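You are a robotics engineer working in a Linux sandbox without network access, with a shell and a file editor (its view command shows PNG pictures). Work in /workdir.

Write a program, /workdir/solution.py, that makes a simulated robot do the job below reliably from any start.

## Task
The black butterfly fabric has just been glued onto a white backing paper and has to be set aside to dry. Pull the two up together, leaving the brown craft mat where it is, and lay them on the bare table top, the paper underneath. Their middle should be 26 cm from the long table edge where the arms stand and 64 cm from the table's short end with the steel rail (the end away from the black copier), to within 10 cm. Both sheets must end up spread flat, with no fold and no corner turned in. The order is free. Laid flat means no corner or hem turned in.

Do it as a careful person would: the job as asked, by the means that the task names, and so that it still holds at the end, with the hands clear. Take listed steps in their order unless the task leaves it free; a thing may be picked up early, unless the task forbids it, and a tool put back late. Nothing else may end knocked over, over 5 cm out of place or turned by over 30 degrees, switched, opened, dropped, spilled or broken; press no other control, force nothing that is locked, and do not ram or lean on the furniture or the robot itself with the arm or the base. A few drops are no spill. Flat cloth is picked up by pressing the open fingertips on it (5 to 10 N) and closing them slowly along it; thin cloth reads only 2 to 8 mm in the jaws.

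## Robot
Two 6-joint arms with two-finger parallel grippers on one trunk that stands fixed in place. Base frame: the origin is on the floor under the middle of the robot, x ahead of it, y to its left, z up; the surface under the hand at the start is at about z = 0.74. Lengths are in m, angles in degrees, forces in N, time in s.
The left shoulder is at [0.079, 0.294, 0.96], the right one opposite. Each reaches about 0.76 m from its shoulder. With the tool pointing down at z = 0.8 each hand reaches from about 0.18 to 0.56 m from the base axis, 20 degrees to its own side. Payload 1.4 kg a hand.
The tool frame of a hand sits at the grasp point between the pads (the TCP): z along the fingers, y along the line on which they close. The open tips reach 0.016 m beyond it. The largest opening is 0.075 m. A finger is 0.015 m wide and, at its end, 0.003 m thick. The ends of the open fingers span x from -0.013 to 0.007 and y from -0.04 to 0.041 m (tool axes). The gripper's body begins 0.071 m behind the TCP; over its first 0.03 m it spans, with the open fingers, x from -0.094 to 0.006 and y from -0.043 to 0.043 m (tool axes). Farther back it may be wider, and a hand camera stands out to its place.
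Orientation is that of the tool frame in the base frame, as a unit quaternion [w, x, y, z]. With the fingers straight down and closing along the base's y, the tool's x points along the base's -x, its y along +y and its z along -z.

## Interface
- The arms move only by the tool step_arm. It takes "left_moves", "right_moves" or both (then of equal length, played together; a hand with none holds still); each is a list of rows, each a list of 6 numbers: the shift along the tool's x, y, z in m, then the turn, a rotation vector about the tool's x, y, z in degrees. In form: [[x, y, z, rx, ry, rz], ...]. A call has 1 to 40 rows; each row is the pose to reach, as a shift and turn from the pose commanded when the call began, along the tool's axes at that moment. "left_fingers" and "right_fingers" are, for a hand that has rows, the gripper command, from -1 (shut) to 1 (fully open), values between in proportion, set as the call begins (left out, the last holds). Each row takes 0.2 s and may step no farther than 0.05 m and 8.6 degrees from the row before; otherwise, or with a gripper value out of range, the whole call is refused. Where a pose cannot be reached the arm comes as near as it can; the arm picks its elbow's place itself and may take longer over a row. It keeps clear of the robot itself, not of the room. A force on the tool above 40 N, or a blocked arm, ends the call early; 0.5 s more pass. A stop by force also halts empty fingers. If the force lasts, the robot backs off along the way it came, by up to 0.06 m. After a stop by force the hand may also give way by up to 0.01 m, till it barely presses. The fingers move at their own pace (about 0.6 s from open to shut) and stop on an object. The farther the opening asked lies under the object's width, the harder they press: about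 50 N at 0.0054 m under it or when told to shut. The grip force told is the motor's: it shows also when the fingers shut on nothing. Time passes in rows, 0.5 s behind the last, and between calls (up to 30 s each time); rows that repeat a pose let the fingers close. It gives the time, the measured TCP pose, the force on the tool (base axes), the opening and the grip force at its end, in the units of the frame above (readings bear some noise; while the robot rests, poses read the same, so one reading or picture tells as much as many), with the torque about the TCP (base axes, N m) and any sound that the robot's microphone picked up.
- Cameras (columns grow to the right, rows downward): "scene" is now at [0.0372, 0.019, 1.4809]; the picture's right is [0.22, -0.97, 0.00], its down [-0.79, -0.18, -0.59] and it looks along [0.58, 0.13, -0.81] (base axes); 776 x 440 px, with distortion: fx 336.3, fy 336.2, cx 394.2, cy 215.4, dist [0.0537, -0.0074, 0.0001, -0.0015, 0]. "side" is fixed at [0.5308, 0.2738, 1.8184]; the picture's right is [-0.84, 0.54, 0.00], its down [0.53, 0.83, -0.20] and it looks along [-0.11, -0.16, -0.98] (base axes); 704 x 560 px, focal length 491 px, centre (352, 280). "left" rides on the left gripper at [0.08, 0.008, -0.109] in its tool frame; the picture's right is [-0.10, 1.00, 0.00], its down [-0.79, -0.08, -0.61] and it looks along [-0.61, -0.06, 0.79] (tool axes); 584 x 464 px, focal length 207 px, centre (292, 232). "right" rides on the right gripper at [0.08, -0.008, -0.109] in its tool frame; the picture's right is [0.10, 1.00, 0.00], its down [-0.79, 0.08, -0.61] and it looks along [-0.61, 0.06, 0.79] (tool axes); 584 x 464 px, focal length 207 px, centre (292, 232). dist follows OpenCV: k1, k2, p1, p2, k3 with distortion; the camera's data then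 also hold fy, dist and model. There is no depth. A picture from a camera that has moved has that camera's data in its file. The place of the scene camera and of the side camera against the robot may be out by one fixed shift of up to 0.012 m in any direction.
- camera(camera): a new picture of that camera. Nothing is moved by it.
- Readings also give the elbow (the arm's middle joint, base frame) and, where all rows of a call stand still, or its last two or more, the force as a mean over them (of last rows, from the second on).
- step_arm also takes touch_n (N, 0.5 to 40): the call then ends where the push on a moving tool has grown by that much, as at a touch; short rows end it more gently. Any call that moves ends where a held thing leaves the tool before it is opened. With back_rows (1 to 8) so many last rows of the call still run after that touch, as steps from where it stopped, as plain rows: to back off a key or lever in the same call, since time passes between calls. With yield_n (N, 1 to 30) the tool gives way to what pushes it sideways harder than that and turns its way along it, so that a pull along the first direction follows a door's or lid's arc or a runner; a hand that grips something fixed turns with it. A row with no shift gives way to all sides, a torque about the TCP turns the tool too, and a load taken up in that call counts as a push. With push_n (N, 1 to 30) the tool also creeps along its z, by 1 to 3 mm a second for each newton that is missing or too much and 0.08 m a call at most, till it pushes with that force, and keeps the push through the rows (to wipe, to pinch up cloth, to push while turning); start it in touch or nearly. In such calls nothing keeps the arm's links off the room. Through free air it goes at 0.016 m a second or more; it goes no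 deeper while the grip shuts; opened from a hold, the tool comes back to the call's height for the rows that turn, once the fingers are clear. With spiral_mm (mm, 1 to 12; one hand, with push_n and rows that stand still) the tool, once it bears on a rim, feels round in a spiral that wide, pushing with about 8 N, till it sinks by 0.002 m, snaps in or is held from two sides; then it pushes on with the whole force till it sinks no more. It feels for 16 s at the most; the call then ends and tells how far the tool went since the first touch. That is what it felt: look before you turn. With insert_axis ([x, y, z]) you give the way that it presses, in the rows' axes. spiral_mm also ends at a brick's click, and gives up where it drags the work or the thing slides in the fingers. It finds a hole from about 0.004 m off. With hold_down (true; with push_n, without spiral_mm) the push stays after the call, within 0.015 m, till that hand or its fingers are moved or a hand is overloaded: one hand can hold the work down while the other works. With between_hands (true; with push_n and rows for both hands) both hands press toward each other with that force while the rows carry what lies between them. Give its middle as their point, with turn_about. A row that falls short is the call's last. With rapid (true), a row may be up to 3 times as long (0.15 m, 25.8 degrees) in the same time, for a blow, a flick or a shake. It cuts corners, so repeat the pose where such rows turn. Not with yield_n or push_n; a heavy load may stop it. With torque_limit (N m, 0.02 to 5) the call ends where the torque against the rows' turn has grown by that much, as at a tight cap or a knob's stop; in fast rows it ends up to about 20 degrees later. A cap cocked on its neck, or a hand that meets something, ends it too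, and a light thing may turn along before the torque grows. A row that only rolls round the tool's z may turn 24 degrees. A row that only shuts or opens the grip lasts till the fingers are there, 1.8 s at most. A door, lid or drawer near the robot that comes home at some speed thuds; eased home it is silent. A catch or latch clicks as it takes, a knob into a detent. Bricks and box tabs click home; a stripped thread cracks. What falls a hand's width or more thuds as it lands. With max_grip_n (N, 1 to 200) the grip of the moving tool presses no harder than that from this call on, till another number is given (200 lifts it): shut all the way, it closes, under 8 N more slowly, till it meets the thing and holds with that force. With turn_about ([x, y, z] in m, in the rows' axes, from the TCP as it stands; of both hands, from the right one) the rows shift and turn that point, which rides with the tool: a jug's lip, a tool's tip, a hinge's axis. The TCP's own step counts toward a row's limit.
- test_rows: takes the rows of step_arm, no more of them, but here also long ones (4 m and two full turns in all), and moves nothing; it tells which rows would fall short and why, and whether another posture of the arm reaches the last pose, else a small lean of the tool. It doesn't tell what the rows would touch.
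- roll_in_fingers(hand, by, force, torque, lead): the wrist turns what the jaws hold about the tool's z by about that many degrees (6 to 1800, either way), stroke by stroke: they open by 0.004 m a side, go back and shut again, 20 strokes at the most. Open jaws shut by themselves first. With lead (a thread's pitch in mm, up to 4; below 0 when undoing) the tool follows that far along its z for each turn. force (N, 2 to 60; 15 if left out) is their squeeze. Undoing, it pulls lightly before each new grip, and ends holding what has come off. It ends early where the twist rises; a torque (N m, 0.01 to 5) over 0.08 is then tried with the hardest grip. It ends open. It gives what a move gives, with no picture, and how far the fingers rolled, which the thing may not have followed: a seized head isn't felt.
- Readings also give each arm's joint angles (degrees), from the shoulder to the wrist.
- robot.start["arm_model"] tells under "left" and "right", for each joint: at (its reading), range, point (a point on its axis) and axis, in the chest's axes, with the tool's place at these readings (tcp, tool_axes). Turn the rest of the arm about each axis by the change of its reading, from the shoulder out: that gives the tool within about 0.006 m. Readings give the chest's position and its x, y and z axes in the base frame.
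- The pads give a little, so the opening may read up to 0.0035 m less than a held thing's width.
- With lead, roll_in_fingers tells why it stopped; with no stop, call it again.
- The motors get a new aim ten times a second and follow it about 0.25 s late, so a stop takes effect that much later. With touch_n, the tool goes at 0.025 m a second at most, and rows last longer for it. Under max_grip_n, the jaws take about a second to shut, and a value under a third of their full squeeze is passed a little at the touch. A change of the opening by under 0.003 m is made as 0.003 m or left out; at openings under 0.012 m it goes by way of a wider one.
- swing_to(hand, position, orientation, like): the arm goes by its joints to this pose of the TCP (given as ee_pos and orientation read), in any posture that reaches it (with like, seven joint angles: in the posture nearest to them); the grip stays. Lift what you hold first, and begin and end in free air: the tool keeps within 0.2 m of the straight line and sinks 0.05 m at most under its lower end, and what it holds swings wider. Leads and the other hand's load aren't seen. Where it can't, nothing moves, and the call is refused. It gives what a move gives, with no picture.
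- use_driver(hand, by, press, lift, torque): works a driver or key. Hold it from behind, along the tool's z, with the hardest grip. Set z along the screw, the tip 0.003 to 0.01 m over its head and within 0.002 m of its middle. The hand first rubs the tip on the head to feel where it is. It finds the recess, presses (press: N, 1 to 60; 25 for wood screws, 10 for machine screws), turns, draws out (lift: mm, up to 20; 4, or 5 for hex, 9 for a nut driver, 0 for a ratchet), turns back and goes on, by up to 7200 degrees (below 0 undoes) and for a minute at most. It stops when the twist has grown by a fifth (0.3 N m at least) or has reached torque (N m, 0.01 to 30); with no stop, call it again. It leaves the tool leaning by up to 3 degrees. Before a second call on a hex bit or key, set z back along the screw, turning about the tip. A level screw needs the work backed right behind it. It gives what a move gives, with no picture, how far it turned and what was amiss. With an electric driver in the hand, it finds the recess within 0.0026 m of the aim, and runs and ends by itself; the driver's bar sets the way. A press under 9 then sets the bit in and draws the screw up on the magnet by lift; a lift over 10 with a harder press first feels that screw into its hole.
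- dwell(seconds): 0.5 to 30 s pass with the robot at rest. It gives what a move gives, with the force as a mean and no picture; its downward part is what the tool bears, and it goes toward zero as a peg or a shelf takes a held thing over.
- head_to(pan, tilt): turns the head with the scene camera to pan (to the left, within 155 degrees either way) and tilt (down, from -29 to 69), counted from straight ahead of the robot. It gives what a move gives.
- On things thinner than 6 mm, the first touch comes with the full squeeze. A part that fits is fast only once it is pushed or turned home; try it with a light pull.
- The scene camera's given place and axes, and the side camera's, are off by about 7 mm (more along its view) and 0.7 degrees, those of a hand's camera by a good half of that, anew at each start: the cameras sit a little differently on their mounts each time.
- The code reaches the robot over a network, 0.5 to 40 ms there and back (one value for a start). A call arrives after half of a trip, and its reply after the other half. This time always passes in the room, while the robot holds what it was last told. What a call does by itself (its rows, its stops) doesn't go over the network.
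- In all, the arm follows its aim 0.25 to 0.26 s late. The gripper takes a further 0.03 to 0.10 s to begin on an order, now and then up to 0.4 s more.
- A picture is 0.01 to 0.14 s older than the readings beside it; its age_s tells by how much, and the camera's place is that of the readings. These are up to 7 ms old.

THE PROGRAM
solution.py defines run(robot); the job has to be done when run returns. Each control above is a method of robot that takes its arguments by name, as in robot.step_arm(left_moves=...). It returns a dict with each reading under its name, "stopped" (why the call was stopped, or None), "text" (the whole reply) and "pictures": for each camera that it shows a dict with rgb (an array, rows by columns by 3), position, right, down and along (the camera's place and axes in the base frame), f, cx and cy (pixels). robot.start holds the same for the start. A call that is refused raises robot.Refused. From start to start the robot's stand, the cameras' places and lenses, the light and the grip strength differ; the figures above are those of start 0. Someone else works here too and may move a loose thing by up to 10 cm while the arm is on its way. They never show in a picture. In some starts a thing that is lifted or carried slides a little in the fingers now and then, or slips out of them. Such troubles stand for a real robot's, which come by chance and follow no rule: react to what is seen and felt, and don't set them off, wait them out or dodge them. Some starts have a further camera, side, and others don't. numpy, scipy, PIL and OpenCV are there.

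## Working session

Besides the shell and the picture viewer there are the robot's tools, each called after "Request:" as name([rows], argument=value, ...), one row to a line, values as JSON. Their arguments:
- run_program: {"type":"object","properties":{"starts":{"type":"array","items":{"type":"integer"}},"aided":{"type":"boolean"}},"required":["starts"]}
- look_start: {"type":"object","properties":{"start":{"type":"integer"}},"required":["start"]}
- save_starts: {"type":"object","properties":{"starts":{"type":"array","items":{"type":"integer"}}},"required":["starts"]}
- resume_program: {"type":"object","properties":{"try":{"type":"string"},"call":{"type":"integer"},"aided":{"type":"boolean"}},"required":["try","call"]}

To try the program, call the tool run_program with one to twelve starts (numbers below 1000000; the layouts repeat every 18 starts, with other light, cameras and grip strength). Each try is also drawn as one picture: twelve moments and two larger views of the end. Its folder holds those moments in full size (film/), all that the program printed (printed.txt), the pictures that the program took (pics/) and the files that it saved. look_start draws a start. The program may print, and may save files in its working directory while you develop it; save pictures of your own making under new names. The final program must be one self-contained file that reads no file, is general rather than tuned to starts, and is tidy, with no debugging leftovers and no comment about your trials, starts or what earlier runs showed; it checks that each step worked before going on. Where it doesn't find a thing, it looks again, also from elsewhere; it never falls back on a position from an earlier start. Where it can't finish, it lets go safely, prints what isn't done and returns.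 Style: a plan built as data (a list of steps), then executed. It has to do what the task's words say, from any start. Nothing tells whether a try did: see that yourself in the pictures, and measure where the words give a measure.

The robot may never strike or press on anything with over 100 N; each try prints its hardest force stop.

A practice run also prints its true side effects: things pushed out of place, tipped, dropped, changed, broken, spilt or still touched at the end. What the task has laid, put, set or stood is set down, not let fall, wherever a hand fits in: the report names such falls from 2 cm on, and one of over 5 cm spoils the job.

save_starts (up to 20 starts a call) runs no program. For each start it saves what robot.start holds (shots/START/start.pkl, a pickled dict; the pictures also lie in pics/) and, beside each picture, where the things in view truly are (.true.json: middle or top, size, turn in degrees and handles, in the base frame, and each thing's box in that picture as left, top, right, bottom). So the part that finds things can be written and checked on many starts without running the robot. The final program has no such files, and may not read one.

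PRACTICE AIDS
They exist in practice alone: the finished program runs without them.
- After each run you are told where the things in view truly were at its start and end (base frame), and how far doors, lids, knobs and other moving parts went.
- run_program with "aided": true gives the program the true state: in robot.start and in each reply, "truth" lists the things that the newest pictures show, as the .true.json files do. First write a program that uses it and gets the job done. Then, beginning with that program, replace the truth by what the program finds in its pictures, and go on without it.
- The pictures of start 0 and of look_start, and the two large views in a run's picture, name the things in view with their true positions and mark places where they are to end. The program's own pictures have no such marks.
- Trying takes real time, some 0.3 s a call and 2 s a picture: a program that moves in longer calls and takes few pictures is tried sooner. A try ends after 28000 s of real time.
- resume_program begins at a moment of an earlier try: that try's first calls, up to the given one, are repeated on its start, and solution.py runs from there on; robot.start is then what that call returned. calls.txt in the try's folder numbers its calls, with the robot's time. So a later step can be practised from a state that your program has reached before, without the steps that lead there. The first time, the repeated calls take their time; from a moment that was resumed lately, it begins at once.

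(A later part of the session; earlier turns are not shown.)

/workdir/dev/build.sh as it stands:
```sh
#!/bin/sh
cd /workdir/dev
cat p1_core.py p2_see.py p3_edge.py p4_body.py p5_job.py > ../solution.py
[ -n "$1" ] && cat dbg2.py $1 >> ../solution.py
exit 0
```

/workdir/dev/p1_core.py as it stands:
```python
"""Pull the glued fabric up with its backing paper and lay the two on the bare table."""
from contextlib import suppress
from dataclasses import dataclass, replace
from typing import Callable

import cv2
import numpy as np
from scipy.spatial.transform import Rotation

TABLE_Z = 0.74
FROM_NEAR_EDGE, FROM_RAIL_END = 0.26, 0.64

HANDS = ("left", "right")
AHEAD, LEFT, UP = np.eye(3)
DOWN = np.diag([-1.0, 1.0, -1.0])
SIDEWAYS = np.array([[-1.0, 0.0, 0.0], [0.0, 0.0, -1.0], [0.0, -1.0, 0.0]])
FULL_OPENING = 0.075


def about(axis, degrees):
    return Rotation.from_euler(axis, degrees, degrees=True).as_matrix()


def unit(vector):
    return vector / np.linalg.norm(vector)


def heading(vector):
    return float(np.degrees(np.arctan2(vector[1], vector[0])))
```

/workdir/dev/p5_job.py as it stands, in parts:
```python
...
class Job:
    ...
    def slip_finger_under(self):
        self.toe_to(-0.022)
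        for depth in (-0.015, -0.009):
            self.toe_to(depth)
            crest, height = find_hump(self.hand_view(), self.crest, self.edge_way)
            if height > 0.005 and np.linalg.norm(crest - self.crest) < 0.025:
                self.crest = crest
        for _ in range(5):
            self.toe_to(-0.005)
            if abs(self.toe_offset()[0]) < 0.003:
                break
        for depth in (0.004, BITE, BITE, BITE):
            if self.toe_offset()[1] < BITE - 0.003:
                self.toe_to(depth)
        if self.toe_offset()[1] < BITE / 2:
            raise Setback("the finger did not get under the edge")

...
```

Request:
resume_program(try="023_start314", call=53, aided=true)

```text
start 314: the program ran to its end; ended at 93 s after 33 calls; force stops 0; side effects: none; picture: runs/024_start314/film.png
truly, at the start (base frame, m): backing paper middle [0.46, -0.216, 0.74], its own corners [[0.617, -0.042, 0.74], [0.303, -0.042, 0.74], [0.303, -0.39, 0.74], [0.617, -0.39, 0.74]], 100% lying open; craft table gluing end top [0.56, 0.26, 0.74], turned -180.0 degrees; butterfly fabric middle [0.46, -0.213, 0.741], its own corners [[0.617, -0.042, 0.741], [0.303, -0.042, 0.741], [0.303, -0.384, 0.741], [0.617, -0.384, 0.741]], 100% lying open; craft mat middle [0.488, -0.205, 0.74], its own corners [[0.673, 0.048, 0.74], [0.295, 0.042, 0.74], [0.303, -0.458, 0.74], [0.681, -0.452, 0.74]], 100% lying open
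truly, at the end (base frame, m): backing paper middle [0.552, 0.265, 0.741], its own corners [[0.709, 0.439, 0.74], [0.396, 0.439, 0.74], [0.395, 0.091, 0.74], [0.709, 0.091, 0.74]], 100% lying open; craft table gluing end top [0.56, 0.26, 0.74], turned -180.0 degrees; butterfly fabric middle [0.552, 0.268, 0.741], its own corners [[0.709, 0.439, 0.741], [0.396, 0.439, 0.741], [0.395, 0.097, 0.741], [0.709, 0.097, 0.741]], 100% lying open; drying rack middle [0.535, 0.685, 0.751], turned -180.0 degrees; long acrylic block middle [0.36, -0.649, 0.746], turned -166.0 degrees; plastic spoon middle [0.462, -0.59, 0.746], turned 23.0 degrees; wiping sponge middle [0.85, 0.65, 0.754]; lace daisy middle [0.432, -0.65, 0.75], turned to 0.0 degrees (shut -100.0, open 100.0); lace daisy middle [0.446, -0.634, 0.75], turned to 0.0 degrees (shut -100.0, open 100.0); lace daisy middle [0.422, -0.668, 0.75], turned to 0.0 degrees (shut -100.0, open 100.0); lace daisy middle [0.416, -0.688, 0.75], turned to -0.0 degrees (shut -100.0, open 100.0); lace daisy middle [0.413, -0.708, 0.75], turned to -0.0 degrees (shut -100.0, open 100.0); square acrylic block middle [0.498, -0.586, 0.744], turned -153.0 degrees; lace daisy middle [0.412, -0.729, 0.75], turned to -0.0 degrees (shut -100.0, open 100.0); dabbing sponge middle [0.366, -0.771, 0.749]; lace daisy middle [0.413, -0.749, 0.75], turned to -0.0 degrees (shut -100.0, open 100.0)
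truly, parts that move: stop button slides from 0 (shut) to 2 (open) mm: -0 at the start, -0 to -0 on the way, -0 at the end; lace daisy turns from -100 (shut) to 100 (open) degrees: -0 at the start, -0 to -0 on the way, -0 at the end; lace daisy turns from -100 (shut) to 100 (open) degrees: -0 at the start, -0 to -0 on the way, -0 at the end; lace daisy turns from -100 (shut) to 100 (open) degrees: -0 at the start, -0 to -0 on the way, -0 at the end; lace daisy turns from -100 (shut) to 100 (open) degrees: 0 at the start, 0 to 0 on the way, 0 at the end; lace daisy turns from -100 (shut) to 100 (open) degrees: 0 at the start, 0 to 0 on the way, 0 at the end; lace daisy turns from -100 (shut) to 100 (open) degrees: -0 at the start, -0 to -0 on the way, -0 at the end; lace daisy turns from -100 (shut) to 100 (open) degrees: 0 at the start, 0 to 0 on the way, 0 at the end
before [0.546, 0.263, 0.741] [[0.695, 0.444, 0.741], [0.383, 0.43, 0.741], [0.397, 0.083, 0.74], [0.711, 0.096, 0.74]] 0.753
[0.5448 0.4239 0.7567] [3.2, 0.8, 6.6]
pressing [0.548, 0.264, 0.741] [[0.7, 0.442, 0.74], [0.387, 0.433, 0.74], [0.396, 0.086, 0.74], [0.71, 0.094, 0.74]] 0.745
after [0.547, 0.264, 0.741] [[0.698, 0.443, 0.741], [0.385, 0.432, 0.74], [0.396, 0.085, 0.74], [0.71, 0.095, 0.74]] 0.751
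[0.5452 0.4015 0.7566] [1.8, 0.8, 7.0]
pressing [0.55, 0.264, 0.74] [[0.705, 0.441, 0.74], [0.391, 0.436, 0.74], [0.396, 0.088, 0.74], [0.71, 0.093, 0.74]] 0.747
after [0.549, 0.264, 0.741] [[0.702, 0.442, 0.74], [0.388, 0.434, 0.74], [0.396, 0.086, 0.74], [0.71, 0.094, 0.74]] 0.75
[0.5222 0.4231 0.7569] [-0.5, -1.1, 5.0]
pressing [0.55, 0.265, 0.741] [[0.705, 0.44, 0.74], [0.392, 0.437, 0.74], [0.395, 0.089, 0.74], [0.709, 0.093, 0.74]] 0.747
after [0.551, 0.265, 0.741] [[0.705, 0.44, 0.74], [0.392, 0.437, 0.74], [0.395, 0.089, 0.74], [0.709, 0.092, 0.74]] 0.75
[0.5642 0.4221 0.7567] [1.2, 1.0, 5.8]
pressing [0.553, 0.266, 0.741] [[0.711, 0.438, 0.74], [0.398, 0.441, 0.74], [0.394, 0.093, 0.74], [0.708, 0.091, 0.74]] 0.746
after [0.552, 0.265, 0.741] [[0.709, 0.439, 0.74], [0.396, 0.439, 0.74], [0.395, 0.091, 0.74], [0.709, 0.091, 0.74]] 0.75
```

```bash
cd /workdir; cat > dev/rip.py <<'E'
import glob,re,numpy as np
rows=[]
for d in sorted(glob.glob('runs/02[0-3]_start*')):
    L=open(d+'/log.txt').read().splitlines()
    if any('FAULT' in l or 'SETBACK' in l for l in L): continue
    top=lambda key:[float(l.split('top')[1].split()[0])*1000-740 for l in L if ' T x' in l and key in l][-1]
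    try:
        off=[list(map(float,re.search(r'offset \[([^\]]*)\]',l).group(1).split())) for l in L if 'toe_to offset' in l][-1]
        g=[l for l in L if l.startswith('grip_edge') and ' L p' in l][-1]; w=float(re.search(r'w=([\d.]+)',g).group(1))*1000
        rows.append([top('put_right'),top('raise_hump'),top('after-slip'),off[0],off[1],w]); print(d[5:],np.round(rows[-1],1).tolist())
    except Exception as e: pass
r=np.array(rows); print('corr with ripple (arch, arch with finger, side offset, bite, width):',np.corrcoef(r.T)[0,1:].round(2))
E
python dev/rip.py
```

```text
021_start11 [8.0, 11.0, 17.0, -6.9, 23.0, 1.6]
021_start200 [1.0, 15.0, 16.0, -2.5, 12.7, 1.6]
021_start201 [28.0, 11.0, 14.0, -2.3, 15.7, 1.8]
021_start202 [0.0, 14.0, 15.0, -0.8, 14.4, 1.6]
021_start203 [8.0, 13.0, 17.0, -4.6, 21.2, 1.6]
022_start201 [6.0, 11.0, 14.0, -2.0, 14.9, 1.8]
022_start204 [3.0, 12.0, 15.0, -2.5, 14.3, 1.7]
022_start300 [5.0, 13.0, 17.0, -1.6, 16.0, 1.6]
022_start301 [3.0, 13.0, 17.0, -2.9, 18.8, 1.7]
022_start303 [12.0, 14.0, 16.0, 0.3, 17.0, 1.7]
022_start304 [1.0, 14.0, 15.0, -1.4, 16.3, 1.7]
022_start305 [13.0, 11.0, 16.0, 2.8, 19.6, 1.7]
023_start302 [7.0, 12.0, 12.0, -0.9, 12.0, 1.6]
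023_start306 [9.0, 11.0, 26.0, -9.3, 20.1, 1.8]
023_start308 [1.0, 13.0, 15.0, 1.0, 14.8, 1.5]
023_start311 [6.0, 15.0, 15.0, -3.6, 14.7, 1.7]
023_start314 [13.0, 16.0, 19.0, -4.4, 19.9, 1.6]
corr with ripple (arch, arch with finger, side offset, bite, width): [-0.33  0.05 -0.07  0.28  0.46]
```

```bash
cd /workdir; sed -i 's/for depth in (0.004, BITE, BITE, BITE):/for depth in (0.004, 0.01, BITE, BITE, BITE):/' dev/p5_job.py; dev/build.sh; grep -n "BITE" solution.py; tail -3 solution.py; wc -l solution.py; python - <<'E'
import ast,re
src=open('/workdir/solution.py').read(); t=ast.parse(src)
names=[n.name for n in ast.walk(t) if isinstance(n,(ast.FunctionDef,ast.ClassDef))]+[x.id for n in t.body if isinstance(n,ast.Assign) for tt in n.targets for x in ast.walk(tt) if isinstance(x,ast.Name)]
print('unused:',[n for n in names if len(re.findall(r'\b'+n+r'\b',src))<2])
E
md5sum solution.py; cp solution.py dev/sol_B.py; ls runs | grep -E "start4[0-9][0-9]" | wc -l
```

```text
457:SQUEEZE, BITE = 0.009, 0.015
684:        for depth in (0.004, 0.01, BITE, BITE, BITE):
685:            if self.toe_offset()[1] < BITE - 0.003:
687:        if self.toe_offset()[1] < BITE / 2:
            print(f"Could not {step.what}: {why}.")
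            job.back_off()
    print("Not done: the sheets are not known to lie at their place.")
836 solution.py
unused: ['run', 'LEFT']
441befa503a1107fc74c7279bae9757a  solution.py
0
```

Request:
run_program(starts=[400,401,402,403,404,405,406,407,408,409,410,411])

```text
start 400: the program ran to its end; ended at 61 s after 49 calls; force stops 0; side effects: none; picture: runs/025_start400/film.png
truly, at the start (base frame, m): backing paper middle [0.46, -0.266, 0.74], its own corners [[0.617, -0.092, 0.74], [0.303, -0.092, 0.74], [0.303, -0.44, 0.74], [0.617, -0.44, 0.74]], 100% lying open; craft table gluing end top [0.56, 0.21, 0.74], turned 180.0 degrees; butterfly fabric middle [0.46, -0.263, 0.741], its own corners [[0.617, -0.092, 0.741], [0.303, -0.092, 0.741], [0.303, -0.434, 0.741], [0.617, -0.434, 0.741]], 100% lying open; craft mat middle [0.488, -0.255, 0.74], its own corners [[0.673, -0.002, 0.74], [0.295, -0.008, 0.74], [0.303, -0.508, 0.74], [0.681, -0.502, 0.74]], 100% lying open
truly, at the end (base frame, m): backing paper middle [0.538, 0.2, 0.74], its own corners [[0.683, 0.385, 0.74], [0.369, 0.362, 0.74], [0.394, 0.015, 0.74], [0.707, 0.038, 0.74]], 100% lying open; craft table gluing end top [0.56, 0.21, 0.74], turned 180.0 degrees; butterfly fabric middle [0.538, 0.203, 0.741], its own corners [[0.682, 0.385, 0.741], [0.369, 0.362, 0.741], [0.394, 0.021, 0.741], [0.707, 0.043, 0.741]], 100% lying open; long acrylic block middle [0.36, -0.699, 0.746], turned -166.0 degrees; plastic spoon middle [0.462, -0.641, 0.746], turned 23.0 degrees; lace daisy middle [0.432, -0.7, 0.75], turned to 0.0 degrees (shut -100.0, open 100.0); lace daisy middle [0.445, -0.684, 0.75], turned to 0.0 degrees (shut -100.0, open 100.0); lace daisy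 middle [0.422, -0.718, 0.75], turned to 0.0 degrees (shut -100.0, open 100.0); lace daisy middle [0.416, -0.738, 0.75], turned to -0.0 degrees (shut -100.0, open 100.0); square acrylic block middle [0.498, -0.636, 0.744], turned -153.0 degrees; lace daisy middle [0.413, -0.758, 0.75], turned to -0.0 degrees (shut -100.0, open 100.0); lace daisy middle [0.412, -0.779, 0.75], turned to -0.0 degrees (shut -100.0, open 100.0); dabbing sponge middle [0.366, -0.821, 0.749]; lace daisy middle [0.413, -0.8, 0.75], turned to -0.0 degrees (shut -100.0, open 100.0)
truly, parts that move: lace daisy turns from -100 (shut) to 100 (open) degrees: 0 at the start, 0 to 0 on the way, 0 at the end; lace daisy turns from -100 (shut) to 100 (open) degrees: 0 at the start, 0 to 0 on the way, 0 at the end; lace daisy turns from -100 (shut) to 100 (open) degrees: 0 at the start, 0 to 0 on the way, 0 at the end; lace daisy turns from -100 (shut) to 100 (open) degrees: -0 at the start, -0 to -0 on the way, -0 at the end; lace daisy turns from -100 (shut) to 100 (open) degrees: -0 at the start, -0 to -0 on the way, -0 at the end; lace daisy turns from -100 (shut) to 100 (open) degrees: -0 at the start, -0 to -0 on the way, -0 at the end; lace daisy turns from -100 (shut) to 100 (open) degrees: 0 at the start, 0 to 0 on the way, 0 at the end; lace daisy turns from -100 (shut) to 100 (open) degrees: 0 at the start, 0 to 0 on the way, 0 at the end
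Done, 2 cm from the spot.

start 401: the program ran to its end; ended at 73 s after 60 calls; force stops 0; side effects: none; picture: runs/025_start401/film.png
truly, at the start (base frame, m): backing paper middle [0.46, -0.216, 0.74], its own corners [[0.617, -0.042, 0.74], [0.303, -0.042, 0.74], [0.303, -0.39, 0.74], [0.617, -0.39, 0.74]], 100% lying open; craft table gluing end top [0.56, 0.26, 0.74], turned -180.0 degrees; butterfly fabric middle [0.46, -0.213, 0.741], its own corners [[0.617, -0.042, 0.741], [0.303, -0.042, 0.741], [0.303, -0.384, 0.741], [0.617, -0.384, 0.741]], 100% lying open; craft mat middle [0.488, -0.205, 0.74], its own corners [[0.673, 0.048, 0.74], [0.295, 0.042, 0.74], [0.303, -0.458, 0.74], [0.681, -0.452, 0.74]], 100% lying open
truly, at the end (base frame, m): backing paper middle [0.548, 0.247, 0.74], its own corners [[0.7, 0.425, 0.74], [0.386, 0.416, 0.74], [0.396, 0.068, 0.74], [0.71, 0.078, 0.74]], 100% lying open; craft table gluing end top [0.56, 0.26, 0.74], turned -180.0 degrees; butterfly fabric middle [0.548, 0.25, 0.741], its own corners [[0.7, 0.425, 0.741], [0.386, 0.416, 0.741], [0.396, 0.074, 0.741], [0.71, 0.083, 0.741]], 100% lying open; long acrylic block middle [0.36, -0.649, 0.746], turned -166.0 degrees; plastic spoon middle [0.462, -0.59, 0.746], turned 23.0 degrees; lace daisy middle [0.432, -0.65, 0.75], turned to 0.0 degrees (shut -100.0, open 100.0); lace daisy middle [0.422, -0.668, 0.75], turned to 0.0 degrees (shut -100.0, open 100.0); lace daisy middle [0.446, -0.634, 0.75], turned to 0.0 degrees (shut -100.0, open 100.0); lace daisy middle [0.416, -0.688, 0.75], turned to -0.0 degrees (shut -100.0, open 100.0); lace daisy middle [0.413, -0.708, 0.75], turned to -0.0 degrees (shut -100.0, open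 100.0); lace daisy middle [0.412, -0.729, 0.75], turned to -0.0 degrees (shut -100.0, open 100.0); dabbing sponge middle [0.366, -0.771, 0.749]; square acrylic block middle [0.498, -0.586, 0.744], turned -153.0 degrees; lace daisy middle [0.413, -0.749, 0.75], turned to -0.0 degrees (shut -100.0, open 100.0); stop button middle [0.358, -0.892, 0.907], slid to -0.0 (shut 0.0, open 0.002); copy button middle [0.397, -0.883, 0.902], slid to -0.0 (shut 0.0, open 0.002)
truly, parts that move: lace daisy turns from -100 (shut) to 100 (open) degrees: 0 at the start, 0 to 0 on the way, 0 at the end; lace daisy turns from -100 (shut) to 100 (open) degrees: 0 at the start, 0 to 0 on the way, 0 at the end; lace daisy turns from -100 (shut) to 100 (open) degrees: -0 at the start, -0 to -0 on the way, -0 at the end; lace daisy turns from -100 (shut) to 100 (open) degrees: 0 at the start, 0 to 0 on the way, 0 at the end; lace daisy turns from -100 (shut) to 100 (open) degrees: -0 at the start, -0 to -0 on the way, -0 at the end; lace daisy turns from -100 (shut) to 100 (open) degrees: -0 at the start, -0 to -0 on the way, -0 at the end; lace daisy turns from -100 (shut) to 100 (open) degrees: -0 at the start, -0 to -0 on the way, -0 at the end; lace daisy turns from -100 (shut) to 100 (open) degrees: -0 at the start, -0 to -0 on the way, -0 at the end
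Done, 1 cm from the spot.

start 402: the program ran to its end; ended at 69 s after 56 calls; force stops 0; side effects: none; picture: runs/025_start402/film.png
truly, at the start (base frame, m): backing paper middle [0.41, -0.216, 0.74], its own corners [[0.567, -0.042, 0.74], [0.253, -0.042, 0.74], [0.253, -0.39, 0.74], [0.567, -0.39, 0.74]], 100% lying open; craft table gluing end top [0.51, 0.26, 0.74], turned 180.0 degrees; butterfly fabric middle [0.41, -0.213, 0.741], its own corners [[0.567, -0.042, 0.741], [0.253, -0.042, 0.741], [0.253, -0.384, 0.741], [0.567, -0.384, 0.741]], 100% lying open; craft mat middle [0.438, -0.205, 0.74], its own corners [[0.623, 0.048, 0.74], [0.245, 0.042, 0.74], [0.253, -0.458, 0.74], [0.631, -0.452, 0.74]], 100% lying open
truly, at the end (base frame, m): backing paper middle [0.513, 0.252, 0.74], its own corners [[0.674, 0.422, 0.74], [0.361, 0.43, 0.74], [0.352, 0.082, 0.74], [0.666, 0.075, 0.74]], 100% lying open; craft table gluing end top [0.51, 0.26, 0.74], turned 180.0 degrees; butterfly fabric middle [0.513, 0.255, 0.741], its own corners [[0.674, 0.422, 0.741], [0.361, 0.43, 0.741], [0.353, 0.088, 0.741], [0.666, 0.081, 0.741]], 100% lying open; long acrylic block middle [0.31, -0.649, 0.746], turned -166.0 degrees; plastic spoon middle [0.412, -0.591, 0.746], turned 23.0 degrees; lace daisy middle [0.382, -0.65, 0.75], turned to 0.0 degrees (shut -100.0, open 100.0); lace daisy middle [0.395, -0.634, 0.75], turned to 0.0 degrees (shut -100.0, open 100.0); lace daisy middle [0.372, -0.668, 0.75], turned to 0.0 degrees (shut -100.0, open 100.0); lace daisy middle [0.366, -0.688, 0.75], turned to -0.0 degrees (shut -100.0, open 100.0); lace daisy middle [0.363, -0.708, 0.75], turned to -0.0 degrees (shut -100.0,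 open 100.0); square acrylic block middle [0.448, -0.586, 0.744], turned -153.0 degrees; lace daisy middle [0.362, -0.729, 0.75], turned to -0.0 degrees (shut -100.0, open 100.0); dabbing sponge middle [0.316, -0.771, 0.749]; lace daisy middle [0.363, -0.75, 0.75], turned to -0.0 degrees (shut -100.0, open 100.0); craft stick middle [0.454, -0.684, 0.741], turned 118.0 degrees; stop button middle [0.308, -0.892, 0.907], slid to -0.0 (shut 0.0, open 0.002)
truly, parts that move: lace daisy turns from -100 (shut) to 100 (open) degrees: -0 at the start, -0 to -0 on the way, 0 at the end; minus button slides from 0 (shut) to 2 (open) mm: -0 at the start, -0 to -0 on the way, -0 at the end; lace daisy turns from -100 (shut) to 100 (open) degrees: 0 at the start, 0 to 0 on the way, 0 at the end; lace daisy turns from -100 (shut) to 100 (open) degrees: 0 at the start, 0 to 0 on the way, 0 at the end; lace daisy turns from -100 (shut) to 100 (open) degrees: 0 at the start, 0 to 0 on the way, 0 at the end; lace daisy turns from -100 (shut) to 100 (open) degrees: -0 at the start, -0 to -0 on the way, -0 at the end; lace daisy turns from -100 (shut) to 100 (open) degrees: -0 at the start, -0 to -0 on the way, -0 at the end; lace daisy turns from -100 (shut) to 100 (open) degrees: -0 at the start, -0 to -0 on the way, -0 at the end
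Done, 0 cm from the spot.

start 403: the program ran to its end; ended at 64 s after 51 calls; force stops 0; side effects: none; picture: runs/025_start403/film.png
truly, at the start (base frame, m): backing paper middle [0.46, -0.266, 0.74], its own corners [[0.617, -0.092, 0.74], [0.303, -0.092, 0.74], [0.303, -0.44, 0.74], [0.617, -0.44, 0.74]], 100% lying open; craft table gluing end top [0.56, 0.21, 0.74], turned 180.0 degrees; butterfly fabric middle [0.46, -0.263, 0.741], its own corners [[0.617, -0.092, 0.741], [0.303, -0.092, 0.741], [0.303, -0.434, 0.741], [0.617, -0.434, 0.741]], 100% lying open; craft mat middle [0.488, -0.255, 0.74], its own corners [[0.673, -0.002, 0.74], [0.295, -0.008, 0.74], [0.303, -0.508, 0.74], [0.681, -0.502, 0.74]], 100% lying open
truly, at the end (base frame, m): backing paper middle [0.556, 0.198, 0.741], its own corners [[0.702, 0.381, 0.744], [0.39, 0.362, 0.743], [0.41, 0.015, 0.74], [0.723, 0.034, 0.74]], 100% lying open; craft table gluing end top [0.56, 0.21, 0.74], turned 180.0 degrees; butterfly fabric middle [0.556, 0.201, 0.741], its own corners [[0.702, 0.381, 0.744], [0.39, 0.362, 0.744], [0.41, 0.021, 0.741], [0.723, 0.04, 0.741]], 100% lying open; long acrylic block middle [0.36, -0.699, 0.746], turned -166.0 degrees; plastic spoon middle [0.462, -0.641, 0.746], turned 23.0 degrees; lace daisy middle [0.432, -0.7, 0.75], turned to 0.0 degrees (shut -100.0, open 100.0); lace daisy middle [0.445, -0.684, 0.75], turned to 0.0 degrees (shut -100.0, open 100.0); lace daisy middle [0.422, -0.718, 0.75], turned to 0.0 degrees (shut -100.0, open 100.0); lace daisy middle [0.416, -0.738, 0.75], turned to -0.0 degrees (shut -100.0, open 100.0); square acrylic block middle [0.498, -0.636, 0.744], turned -153.0 degrees; lace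 daisy middle [0.413, -0.758, 0.75], turned to -0.0 degrees (shut -100.0, open 100.0); lace daisy middle [0.412, -0.779, 0.75], turned to -0.0 degrees (shut -100.0, open 100.0); dabbing sponge middle [0.366, -0.821, 0.749]; lace daisy middle [0.413, -0.8, 0.75], turned to -0.0 degrees (shut -100.0, open 100.0)
truly, parts that move: lace daisy turns from -100 (shut) to 100 (open) degrees: 0 at the start, 0 to 0 on the way, 0 at the end; lace daisy turns from -100 (shut) to 100 (open) degrees: 0 at the start, 0 to 0 on the way, 0 at the end; lace daisy turns from -100 (shut) to 100 (open) degrees: 0 at the start, 0 to 0 on the way, 0 at the end; lace daisy turns from -100 (shut) to 100 (open) degrees: -0 at the start, -0 to -0 on the way, -0 at the end; lace daisy turns from -100 (shut) to 100 (open) degrees: -0 at the start, -0 to -0 on the way, -0 at the end; lace daisy turns from -100 (shut) to 100 (open) degrees: -0 at the start, -0 to -0 on the way, -0 at the end; lace daisy turns from -100 (shut) to 100 (open) degrees: -0 at the start, -0 to -0 on the way, -0 at the end; lace daisy turns from -100 (shut) to 100 (open) degrees: 0 at the start, 0 to 0 on the way, 0 at the end
Done, 1 cm from the spot.

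start 404: the program ran to its end; ended at 61 s after 48 calls; force stops 0; side effects: none; picture: runs/025_start404/film.png
truly, at the start (base frame, m): backing paper middle [0.46, -0.216, 0.74], its own corners [[0.617, -0.042, 0.74], [0.303, -0.042, 0.74], [0.303, -0.39, 0.74], [0.617, -0.39, 0.74]], 100% lying open; craft table gluing end top [0.56, 0.26, 0.74], turned 180.0 degrees; butterfly fabric middle [0.46, -0.213, 0.741], its own corners [[0.617, -0.042, 0.741], [0.303, -0.042, 0.741], [0.303, -0.384, 0.741], [0.617, -0.384, 0.741]], 100% lying open; craft mat middle [0.488, -0.205, 0.74], its own corners [[0.673, 0.048, 0.74], [0.295, 0.042, 0.74], [0.303, -0.458, 0.74], [0.681, -0.452, 0.74]], 100% lying open
truly, at the end (base frame, m): backing paper middle [0.522, 0.273, 0.74], its own corners [[0.672, 0.453, 0.74], [0.358, 0.441, 0.74], [0.372, 0.093, 0.74], [0.686, 0.105, 0.74]], 100% lying open; craft table gluing end top [0.56, 0.26, 0.74], turned 180.0 degrees; butterfly fabric middle [0.522, 0.276, 0.741], its own corners [[0.672, 0.453, 0.741], [0.358, 0.44, 0.741], [0.372, 0.099, 0.741], [0.685, 0.111, 0.741]], 100% lying open; long acrylic block middle [0.36, -0.649, 0.746], turned -166.0 degrees; plastic spoon middle [0.462, -0.591, 0.746], turned 23.0 degrees; lace daisy middle [0.432, -0.65, 0.75], turned to 0.0 degrees (shut -100.0, open 100.0); lace daisy middle [0.445, -0.634, 0.75], turned to 0.0 degrees (shut -100.0, open 100.0); lace daisy middle [0.422, -0.668, 0.75], turned to 0.0 degrees (shut -100.0, open 100.0); lace daisy middle [0.416, -0.688, 0.75], turned to -0.0 degrees (shut -100.0, open 100.0); lace daisy middle [0.413, -0.708, 0.75], turned to -0.0 degrees (shut -100.0, open 100.0); square acrylic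 block middle [0.498, -0.586, 0.744], turned -153.0 degrees; lace daisy middle [0.412, -0.729, 0.75], turned to -0.0 degrees (shut -100.0, open 100.0); dabbing sponge middle [0.366, -0.771, 0.749]; lace daisy middle [0.413, -0.75, 0.75], turned to -0.0 degrees (shut -100.0, open 100.0); stop button middle [0.358, -0.892, 0.907], slid to -0.0 (shut 0.0, open 0.002); craft stick middle [0.504, -0.684, 0.741], turned 118.0 degrees
truly, parts that move: lace daisy turns from -100 (shut) to 100 (open) degrees: 0 at the start, 0 to 0 on the way, 0 at the end; lace daisy turns from -100 (shut) to 100 (open) degrees: 0 at the start, 0 to 0 on the way, 0 at the end; lace daisy turns from -100 (shut) to 100 (open) degrees: 0 at the start, 0 to 0 on the way, 0 at the end; lace daisy turns from -100 (shut) to 100 (open) degrees: -0 at the start, -0 to -0 on the way, -0 at the end; stop button slides from 0 (shut) to 2 (open) mm: -0 at the start, -0 to -0 on the way, -0 at the end; lace daisy turns from -100 (shut) to 100 (open) degrees: -0 at the start, -0 to -0 on the way, -0 at the end; lace daisy turns from -100 (shut) to 100 (open) degrees: -0 at the start, -0 to -0 on the way, -0 at the end; lace daisy turns from -100 (shut) to 100 (open) degrees: -0 at the start, -0 to -0 on the way, -0 at the end
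Done, 4 cm from the spot.

start 405: the program ran to its end; ended at 64 s after 50 calls; force stops 0; side effects: none; picture: runs/025_start405/film.png
truly, at the start (base frame, m): backing paper middle [0.41, -0.216, 0.74], its own corners [[0.567, -0.042, 0.74], [0.253, -0.042, 0.74], [0.253, -0.39, 0.74], [0.567, -0.39, 0.74]], 100% lying open; craft table gluing end top [0.51, 0.26, 0.74], turned 180.0 degrees; butterfly fabric middle [0.41, -0.213, 0.741], its own corners [[0.567, -0.042, 0.741], [0.253, -0.042, 0.741], [0.253, -0.384, 0.741], [0.567, -0.384, 0.741]], 100% lying open; craft mat middle [0.438, -0.205, 0.74], its own corners [[0.623, 0.048, 0.74], [0.245, 0.042, 0.74], [0.253, -0.458, 0.74], [0.631, -0.452, 0.74]], 100% lying open; glue spreader middle [0.673, -0.338, 0.744], turned -172.0 degrees
truly, at the end (base frame, m): backing paper middle [0.518, 0.263, 0.74], its own corners [[0.675, 0.436, 0.74], [0.362, 0.437, 0.74], [0.36, 0.09, 0.74], [0.674, 0.088, 0.74]], 100% lying open; craft table gluing end top [0.51, 0.26, 0.74], turned 180.0 degrees; butterfly fabric middle [0.518, 0.266, 0.741], its own corners [[0.675, 0.436, 0.741], [0.362, 0.437, 0.741], [0.36, 0.095, 0.741], [0.674, 0.094, 0.741]], 100% lying open; long acrylic block middle [0.31, -0.649, 0.746], turned -166.0 degrees; plastic spoon middle [0.412, -0.591, 0.746], turned 23.0 degrees; lace daisy middle [0.382, -0.65, 0.75], turned to 0.0 degrees (shut -100.0, open 100.0); lace daisy middle [0.395, -0.634, 0.75], turned to 0.0 degrees (shut -100.0, open 100.0); lace daisy middle [0.372, -0.668, 0.75], turned to 0.0 degrees (shut -100.0, open 100.0); lace daisy middle [0.366, -0.688, 0.75], turned to -0.0 degrees (shut -100.0, open 100.0); lace daisy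 middle [0.363, -0.708, 0.75], turned to -0.0 degrees (shut -100.0, open 100.0); square acrylic block middle [0.448, -0.586, 0.744], turned -153.0 degrees; lace daisy middle [0.362, -0.729, 0.75], turned to -0.0 degrees (shut -100.0, open 100.0); dabbing sponge middle [0.316, -0.771, 0.749]; lace daisy middle [0.363, -0.75, 0.75], turned to -0.0 degrees (shut -100.0, open 100.0); craft stick middle [0.454, -0.684, 0.741], turned 118.0 degrees; reset button middle [0.378, -0.862, 0.89], slid to -0.0 (shut 0.0, open 0.002)
truly, parts that move: lace daisy turns from -100 (shut) to 100 (open) degrees: -0 at the start, -0 to -0 on the way, -0 at the end; lace daisy turns from -100 (shut) to 100 (open) degrees: 0 at the start, 0 to 0 on the way, 0 at the end; lace daisy turns from -100 (shut) to 100 (open) degrees: 0 at the start, 0 to 0 on the way, 0 at the end; lace daisy turns from -100 (shut) to 100 (open) degrees: 0 at the start, 0 to 0 on the way, 0 at the end; lace daisy turns from -100 (shut) to 100 (open) degrees: 0 at the start, 0 to 0 on the way, 0 at the end; lace daisy turns from -100 (shut) to 100 (open) degrees: -0 at the start, -0 to -0 on the way, -0 at the end; lace daisy turns from -100 (shut) to 100 (open) degrees: -0 at the start, -0 to -0 on the way, -0 at the end; lace daisy turns from -100 (shut) to 100 (open) degrees: -0 at the start, -0 to -0 on the way, -0 at the end
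Done, 1 cm from the spot.

start 406: the program ran to its end; ended at 68 s after 55 calls; force stops 0; side effects: none; picture: runs/025_start406/film.png
truly, at the start (base frame, m): backing paper middle [0.46, -0.266, 0.74], its own corners [[0.617, -0.092, 0.74], [0.303, -0.092, 0.74], [0.303, -0.44, 0.74], [0.617, -0.44, 0.74]], 100% lying open; craft table gluing end top [0.56, 0.21, 0.74], turned 180.0 degrees; butterfly fabric middle [0.46, -0.263, 0.741], its own corners [[0.617, -0.092, 0.741], [0.303, -0.092, 0.741], [0.303, -0.434, 0.741], [0.617, -0.434, 0.741]], 100% lying open; craft mat middle [0.488, -0.255, 0.74], its own corners [[0.673, -0.002, 0.74], [0.295, -0.008, 0.74], [0.303, -0.508, 0.74], [0.681, -0.502, 0.74]], 100% lying open
truly, at the end (base frame, m): backing paper middle [0.531, 0.192, 0.74], its own corners [[0.68, 0.373, 0.74], [0.367, 0.359, 0.74], [0.382, 0.012, 0.74], [0.696, 0.025, 0.74]], 100% lying open; craft table gluing end top [0.56, 0.21, 0.74], turned 180.0 degrees; butterfly fabric middle [0.531, 0.195, 0.741], its own corners [[0.68, 0.373, 0.741], [0.367, 0.359, 0.741], [0.382, 0.017, 0.741], [0.695, 0.031, 0.741]], 100% lying open; long acrylic block middle [0.36, -0.699, 0.746], turned -166.0 degrees; plastic spoon middle [0.462, -0.641, 0.746], turned 23.0 degrees; lace daisy middle [0.432, -0.7, 0.75], turned to 0.0 degrees (shut -100.0, open 100.0); lace daisy middle [0.445, -0.684, 0.75], turned to 0.0 degrees (shut -100.0, open 100.0); lace daisy middle [0.422, -0.718, 0.75], turned to 0.0 degrees (shut -100.0, open 100.0); lace daisy middle [0.416, -0.738, 0.75], turned to -0.0 degrees (shut -100.0, open 100.0); square acrylic block middle [0.498, -0.636, 0.744], turned -153.0 degrees; lace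 daisy middle [0.413, -0.758, 0.75], turned to -0.0 degrees (shut -100.0, open 100.0); lace daisy middle [0.412, -0.779, 0.75], turned to -0.0 degrees (shut -100.0, open 100.0); dabbing sponge middle [0.366, -0.821, 0.749]; lace daisy middle [0.413, -0.8, 0.75], turned to -0.0 degrees (shut -100.0, open 100.0)
truly, parts that move: lace daisy turns from -100 (shut) to 100 (open) degrees: 0 at the start, 0 to 0 on the way, 0 at the end; lace daisy turns from -100 (shut) to 100 (open) degrees: 0 at the start, 0 to 0 on the way, 0 at the end; lace daisy turns from -100 (shut) to 100 (open) degrees: 0 at the start, 0 to 0 on the way, 0 at the end; lace daisy turns from -100 (shut) to 100 (open) degrees: -0 at the start, -0 to -0 on the way, -0 at the end; lace daisy turns from -100 (shut) to 100 (open) degrees: -0 at the start, -0 to -0 on the way, -0 at the end; lace daisy turns from -100 (shut) to 100 (open) degrees: -0 at the start, -0 to -0 on the way, -0 at the end; lace daisy turns from -100 (shut) to 100 (open) degrees: -0 at the start, -0 to -0 on the way, -0 at the end; lace daisy turns from -100 (shut) to 100 (open) degrees: 0 at the start, 0 to 0 on the way, 0 at the end
Done, 4 cm from the spot.

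start 407: the program ran to its end; ended at 63 s after 50 calls; force stops 0; side effects: none; picture: runs/025_start407/film.png
truly, at the start (base frame, m): backing paper middle [0.46, -0.216, 0.74], its own corners [[0.617, -0.042, 0.74], [0.303, -0.042, 0.74], [0.303, -0.39, 0.74], [0.617, -0.39, 0.74]], 100% lying open; craft table gluing end top [0.56, 0.26, 0.74], turned 180.0 degrees; butterfly fabric middle [0.46, -0.213, 0.741], its own corners [[0.617, -0.042, 0.741], [0.303, -0.042, 0.741], [0.303, -0.384, 0.741], [0.617, -0.384, 0.741]], 100% lying open; craft mat middle [0.488, -0.205, 0.74], its own corners [[0.673, 0.048, 0.74], [0.295, 0.042, 0.74], [0.303, -0.458, 0.74], [0.681, -0.452, 0.74]], 100% lying open
truly, at the end (base frame, m): backing paper middle [0.543, 0.257, 0.74], its own corners [[0.694, 0.436, 0.74], [0.381, 0.426, 0.74], [0.392, 0.078, 0.74], [0.706, 0.089, 0.74]], 100% lying open; craft table gluing end top [0.56, 0.26, 0.74], turned 180.0 degrees; butterfly fabric middle [0.543, 0.26, 0.741], its own corners [[0.694, 0.436, 0.741], [0.381, 0.426, 0.741], [0.392, 0.084, 0.741], [0.706, 0.094, 0.741]], 100% lying open; long acrylic block middle [0.36, -0.649, 0.746], turned -166.0 degrees; plastic spoon middle [0.462, -0.591, 0.746], turned 23.0 degrees; lace daisy middle [0.432, -0.65, 0.75], turned to 0.0 degrees (shut -100.0, open 100.0); lace daisy middle [0.445, -0.634, 0.75], turned to 0.0 degrees (shut -100.0, open 100.0); lace daisy middle [0.422, -0.668, 0.75], turned to 0.0 degrees (shut -100.0, open 100.0); lace daisy middle [0.416, -0.688, 0.75], turned to -0.0 degrees (shut -100.0, open 100.0); lace daisy middle [0.413, -0.708, 0.75], turned to -0.0 degrees (shut -100.0, open 100.0); square acrylic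 block middle [0.498, -0.586, 0.744], turned -153.0 degrees; lace daisy middle [0.412, -0.729, 0.75], turned to -0.0 degrees (shut -100.0, open 100.0); dabbing sponge middle [0.366, -0.771, 0.749]; lace daisy middle [0.413, -0.75, 0.75], turned to -0.0 degrees (shut -100.0, open 100.0); craft stick middle [0.504, -0.684, 0.741], turned 118.0 degrees; stop button middle [0.358, -0.892, 0.907], slid to -0.0 (shut 0.0, open 0.002)
truly, parts that move: lace daisy turns from -100 (shut) to 100 (open) degrees: 0 at the start, 0 to 0 on the way, 0 at the end; lace daisy turns from -100 (shut) to 100 (open) degrees: 0 at the start, 0 to 0 on the way, 0 at the end; stop button slides from 0 (shut) to 2 (open) mm: -0 at the start, -0 to -0 on the way, -0 at the end; reset button slides from 0 (shut) to 2 (open) mm: -0 at the start, -0 to -0 on the way, -0 at the end; lace daisy turns from -100 (shut) to 100 (open) degrees: 0 at the start, 0 to 0 on the way, 0 at the end; lace daisy turns from -100 (shut) to 100 (open) degrees: -0 at the start, -0 to -0 on the way, -0 at the end; lace daisy turns from -100 (shut) to 100 (open) degrees: -0 at the start, -0 to -0 on the way, -0 at the end; lace daisy turns from -100 (shut) to 100 (open) degrees: -0 at the start, -0 to -0 on the way, -0 at the end
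Done, 2 cm from the spot.

start 408: the program ran to its end; ended at 61 s after 48 calls; force stops 0; side effects: none; picture: runs/025_start408/film.png
truly, at the start (base frame, m): backing paper middle [0.41, -0.216, 0.74], its own corners [[0.567, -0.042, 0.74], [0.253, -0.042, 0.74], [0.253, -0.39, 0.74], [0.567, -0.39, 0.74]], 100% lying open; craft table gluing end top [0.51, 0.26, 0.74], turned 180.0 degrees; butterfly fabric middle [0.41, -0.213, 0.741], its own corners [[0.567, -0.042, 0.741], [0.253, -0.042, 0.741], [0.253, -0.384, 0.741], [0.567, -0.384, 0.741]], 100% lying open; craft mat middle [0.438, -0.205, 0.74], its own corners [[0.623, 0.048, 0.74], [0.245, 0.042, 0.74], [0.253, -0.458, 0.74], [0.631, -0.452, 0.74]], 100% lying open; glue spreader middle [0.673, -0.338, 0.744], turned -172.0 degrees
truly, at the end (base frame, m): backing paper middle [0.523, 0.254, 0.741], its own corners [[0.674, 0.432, 0.742], [0.361, 0.423, 0.744], [0.371, 0.076, 0.74], [0.684, 0.085, 0.74]], 100% lying open; craft table gluing end top [0.51, 0.26, 0.74], turned 180.0 degrees; butterfly fabric middle [0.523, 0.257, 0.741], its own corners [[0.674, 0.432, 0.742], [0.361, 0.423, 0.745], [0.37, 0.082, 0.741], [0.684, 0.09, 0.741]], 100% lying open; long acrylic block middle [0.31, -0.649, 0.746], turned -166.0 degrees; plastic spoon middle [0.412, -0.591, 0.746], turned 23.0 degrees; lace daisy middle [0.382, -0.65, 0.75], turned to 0.0 degrees (shut -100.0, open 100.0); lace daisy middle [0.395, -0.634, 0.75], turned to 0.0 degrees (shut -100.0, open 100.0); lace daisy middle [0.372, -0.668, 0.75], turned to 0.0 degrees (shut -100.0, open 100.0); lace daisy middle [0.366, -0.688, 0.75], turned to -0.0 degrees (shut -100.0, open 100.0); lace daisy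 middle [0.363, -0.708, 0.75], turned to -0.0 degrees (shut -100.0, open 100.0); square acrylic block middle [0.448, -0.586, 0.744], turned -153.0 degrees; lace daisy middle [0.362, -0.729, 0.75], turned to -0.0 degrees (shut -100.0, open 100.0); dabbing sponge middle [0.316, -0.771, 0.749]; lace daisy middle [0.363, -0.75, 0.75], turned to -0.0 degrees (shut -100.0, open 100.0); craft stick middle [0.454, -0.684, 0.741], turned 118.0 degrees; stop button middle [0.308, -0.892, 0.907], slid to -0.0 (shut 0.0, open 0.002)
truly, parts that move: lace daisy turns from -100 (shut) to 100 (open) degrees: -0 at the start, -0 to -0 on the way, -0 at the end; lace daisy turns from -100 (shut) to 100 (open) degrees: 0 at the start, 0 to 0 on the way, 0 at the end; lace daisy turns from -100 (shut) to 100 (open) degrees: 0 at the start, 0 to 0 on the way, 0 at the end; lace daisy turns from -100 (shut) to 100 (open) degrees: 0 at the start, 0 to 0 on the way, 0 at the end; lace daisy turns from -100 (shut) to 100 (open) degrees: 0 at the start, 0 to 0 on the way, 0 at the end; lace daisy turns from -100 (shut) to 100 (open) degrees: -0 at the start, -0 to -0 on the way, -0 at the end; lace daisy turns from -100 (shut) to 100 (open) degrees: -0 at the start, -0 to -0 on the way, -0 at the end; lace daisy turns from -100 (shut) to 100 (open) degrees: -0 at the start, -0 to -0 on the way, -0 at the end
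Done, 2 cm from the spot.

start 409: the program ran to its end; ended at 62 s after 49 calls; force stops 0; side effects: none; picture: runs/025_start409/film.png
truly, at the start (base frame, m): backing paper middle [0.46, -0.266, 0.74], its own corners [[0.617, -0.092, 0.74], [0.303, -0.092, 0.74], [0.303, -0.44, 0.74], [0.617, -0.44, 0.74]], 100% lying open; craft table gluing end top [0.56, 0.21, 0.74], turned 180.0 degrees; butterfly fabric middle [0.46, -0.263, 0.741], its own corners [[0.617, -0.092, 0.741], [0.303, -0.092, 0.741], [0.303, -0.434, 0.741], [0.617, -0.434, 0.741]], 100% lying open; craft mat middle [0.488, -0.255, 0.74], its own corners [[0.673, -0.002, 0.74], [0.295, -0.008, 0.74], [0.303, -0.508, 0.74], [0.681, -0.502, 0.74]], 100% lying open
truly, at the end (base frame, m): backing paper middle [0.519, 0.2, 0.74], its own corners [[0.667, 0.382, 0.74], [0.353, 0.365, 0.74], [0.371, 0.018, 0.74], [0.685, 0.034, 0.74]], 100% lying open; craft table gluing end top [0.56, 0.21, 0.74], turned 180.0 degrees; butterfly fabric middle [0.519, 0.203, 0.741], its own corners [[0.667, 0.382, 0.741], [0.353, 0.365, 0.741], [0.371, 0.024, 0.741], [0.685, 0.04, 0.741]], 100% lying open; long acrylic block middle [0.36, -0.699, 0.746], turned -166.0 degrees; plastic spoon middle [0.462, -0.641, 0.746], turned 23.0 degrees; lace daisy middle [0.432, -0.7, 0.75], turned to 0.0 degrees (shut -100.0, open 100.0); lace daisy middle [0.445, -0.684, 0.75], turned to 0.0 degrees (shut -100.0, open 100.0); lace daisy middle [0.422, -0.718, 0.75], turned to 0.0 degrees (shut -100.0, open 100.0); lace daisy middle [0.416, -0.738, 0.75], turned to -0.0 degrees (shut -100.0, open 100.0); square acrylic block middle [0.498, -0.636, 0.744], turned -153.0 degrees; lace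 daisy middle [0.413, -0.758, 0.75], turned to -0.0 degrees (shut -100.0, open 100.0); lace daisy middle [0.412, -0.779, 0.75], turned to -0.0 degrees (shut -100.0, open 100.0); dabbing sponge middle [0.366, -0.821, 0.749]; lace daisy middle [0.413, -0.8, 0.75], turned to -0.0 degrees (shut -100.0, open 100.0)
truly, parts that move: lace daisy turns from -100 (shut) to 100 (open) degrees: 0 at the start, 0 to 0 on the way, 0 at the end; lace daisy turns from -100 (shut) to 100 (open) degrees: 0 at the start, 0 to 0 on the way, 0 at the end; lace daisy turns from -100 (shut) to 100 (open) degrees: 0 at the start, 0 to 0 on the way, 0 at the end; lace daisy turns from -100 (shut) to 100 (open) degrees: 0 at the start, 0 to 0 on the way, 0 at the end; lace daisy turns from -100 (shut) to 100 (open) degrees: -0 at the start, -0 to -0 on the way, -0 at the end; lace daisy turns from -100 (shut) to 100 (open) degrees: -0 at the start, -0 to -0 on the way, -0 at the end; lace daisy turns from -100 (shut) to 100 (open) degrees: -0 at the start, -0 to -0 on the way, -0 at the end; lace daisy turns from -100 (shut) to 100 (open) degrees: -0 at the start, -0 to -0 on the way, -0 at the end
Done, 4 cm from the spot.

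start 410: the program ran to its end; ended at 74 s after 58 calls; force stops 0; side effects: none; picture: runs/025_start410/film.png
truly, at the start (base frame, m): backing paper middle [0.46, -0.216, 0.74], its own corners [[0.617, -0.042, 0.74], [0.303, -0.042, 0.74], [0.303, -0.39, 0.74], [0.617, -0.39, 0.74]], 100% lying open; craft table gluing end top [0.56, 0.26, 0.74], turned 180.0 degrees; butterfly fabric middle [0.46, -0.213, 0.741], its own corners [[0.617, -0.042, 0.741], [0.303, -0.042, 0.741], [0.303, -0.384, 0.741], [0.617, -0.384, 0.741]], 100% lying open; craft mat middle [0.488, -0.205, 0.74], its own corners [[0.673, 0.048, 0.74], [0.295, 0.042, 0.74], [0.303, -0.458, 0.74], [0.681, -0.452, 0.74]], 100% lying open
truly, at the end (base frame, m): backing paper middle [0.528, 0.277, 0.74], its own corners [[0.68, 0.456, 0.74], [0.367, 0.447, 0.74], [0.376, 0.099, 0.74], [0.69, 0.108, 0.74]], 100% lying open; craft table gluing end top [0.56, 0.26, 0.74], turned 180.0 degrees; butterfly fabric middle [0.528, 0.28, 0.741], its own corners [[0.68, 0.456, 0.741], [0.367, 0.447, 0.741], [0.376, 0.105, 0.741], [0.69, 0.114, 0.741]], 100% lying open; long acrylic block middle [0.36, -0.649, 0.746], turned -166.0 degrees; plastic spoon middle [0.462, -0.591, 0.746], turned 23.0 degrees; lace daisy middle [0.432, -0.65, 0.75], turned to 0.0 degrees (shut -100.0, open 100.0); lace daisy middle [0.422, -0.668, 0.75], turned to 0.0 degrees (shut -100.0, open 100.0); lace daisy middle [0.445, -0.634, 0.75], turned to 0.0 degrees (shut -100.0, open 100.0); lace daisy middle [0.416, -0.688, 0.75], turned to -0.0 degrees (shut -100.0, open 100.0); lace daisy middle [0.413, -0.708, 0.75], turned to -0.0 degrees (shut -100.0, open 100.0); lace daisy middle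 [0.412, -0.729, 0.75], turned to -0.0 degrees (shut -100.0, open 100.0); square acrylic block middle [0.498, -0.586, 0.744], turned -153.0 degrees; dabbing sponge middle [0.366, -0.771, 0.749]; lace daisy middle [0.413, -0.75, 0.75], turned to -0.0 degrees (shut -100.0, open 100.0); craft stick middle [0.504, -0.684, 0.741], turned 118.0 degrees; copy button middle [0.397, -0.883, 0.902], slid to -0.0 (shut 0.0, open 0.002)
truly, parts that move: lace daisy turns from -100 (shut) to 100 (open) degrees: 0 at the start, 0 to 0 on the way, 0 at the end; lace daisy turns from -100 (shut) to 100 (open) degrees: 0 at the start, 0 to 0 on the way, 0 at the end; lace daisy turns from -100 (shut) to 100 (open) degrees: 0 at the start, 0 to 0 on the way, 0 at the end; lace daisy turns from -100 (shut) to 100 (open) degrees: 0 at the start, 0 to 0 on the way, 0 at the end; lace daisy turns from -100 (shut) to 100 (open) degrees: -0 at the start, -0 to -0 on the way, -0 at the end; lace daisy turns from -100 (shut) to 100 (open) degrees: -0 at the start, -0 to -0 on the way, -0 at the end; lace daisy turns from -100 (shut) to 100 (open) degrees: -0 at the start, -0 to -0 on the way, -0 at the end; lace daisy turns from -100 (shut) to 100 (open) degrees: -0 at the start, -0 to -0 on the way, -0 at the end
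Done, 3 cm from the spot.

start 411: the program ran to its end; ended at 65 s after 51 calls; force stops 0; side effects: none; picture: runs/025_start411/film.png
truly, at the start (base frame, m): backing paper middle [0.41, -0.216, 0.74], its own corners [[0.567, -0.042, 0.74], [0.253, -0.042, 0.74], [0.253, -0.39, 0.74], [0.567, -0.39, 0.74]], 100% lying open; craft table gluing end top [0.51, 0.26, 0.74], turned 180.0 degrees; butterfly fabric middle [0.41, -0.213, 0.741], its own corners [[0.567, -0.042, 0.741], [0.253, -0.042, 0.741], [0.253, -0.384, 0.741], [0.567, -0.384, 0.741]], 100% lying open; craft mat middle [0.438, -0.205, 0.74], its own corners [[0.623, 0.048, 0.74], [0.245, 0.042, 0.74], [0.253, -0.458, 0.74], [0.631, -0.452, 0.74]], 100% lying open
truly, at the end (base frame, m): backing paper middle [0.507, 0.255, 0.741], its own corners [[0.669, 0.423, 0.743], [0.357, 0.434, 0.745], [0.344, 0.087, 0.74], [0.658, 0.076, 0.74]], 100% lying open; craft table gluing end top [0.51, 0.26, 0.74], turned 180.0 degrees; butterfly fabric middle [0.507, 0.258, 0.742], its own corners [[0.669, 0.423, 0.743], [0.357, 0.434, 0.746], [0.344, 0.093, 0.741], [0.658, 0.082, 0.741]], 100% lying open; long acrylic block middle [0.31, -0.649, 0.746], turned -166.0 degrees; plastic spoon middle [0.412, -0.591, 0.746], turned 23.0 degrees; lace daisy middle [0.382, -0.65, 0.75], turned to 0.0 degrees (shut -100.0, open 100.0); lace daisy middle [0.395, -0.634, 0.75], turned to 0.0 degrees (shut -100.0, open 100.0); lace daisy middle [0.372, -0.668, 0.75], turned to 0.0 degrees (shut -100.0, open 100.0); lace daisy middle [0.366, -0.688, 0.75], turned to -0.0 degrees (shut -100.0, open 100.0); lace daisy middle [0.363, -0.708, 0.75], turned to -0.0 degrees (shut -100.0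, open 100.0); square acrylic block middle [0.448, -0.586, 0.744], turned -153.0 degrees; lace daisy middle [0.362, -0.729, 0.75], turned to -0.0 degrees (shut -100.0, open 100.0); dabbing sponge middle [0.316, -0.771, 0.749]; lace daisy middle [0.363, -0.75, 0.75], turned to -0.0 degrees (shut -100.0, open 100.0); craft stick middle [0.454, -0.684, 0.741], turned 118.0 degrees; reset button middle [0.378, -0.862, 0.89], slid to -0.0 (shut 0.0, open 0.002)
truly, parts that move: lace daisy turns from -100 (shut) to 100 (open) degrees: 0 at the start, 0 to 0 on the way, 0 at the end; lace daisy turns from -100 (shut) to 100 (open) degrees: 0 at the start, 0 to 0 on the way, 0 at the end; lace daisy turns from -100 (shut) to 100 (open) degrees: 0 at the start, 0 to 0 on the way, 0 at the end; lace daisy turns from -100 (shut) to 100 (open) degrees: -0 at the start, -0 to -0 on the way, -0 at the end; lace daisy turns from -100 (shut) to 100 (open) degrees: -0 at the start, -0 to -0 on the way, -0 at the end; lace daisy turns from -100 (shut) to 100 (open) degrees: -0 at the start, -0 to -0 on the way, -0 at the end; lace daisy turns from -100 (shut) to 100 (open) degrees: 0 at the start, 0 to 0 on the way, 0 at the end; lace daisy turns from -100 (shut) to 100 (open) degrees: -0 at the start, -0 to -0 on the way, -0 at the end
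Done, 2 cm from the spot.
```

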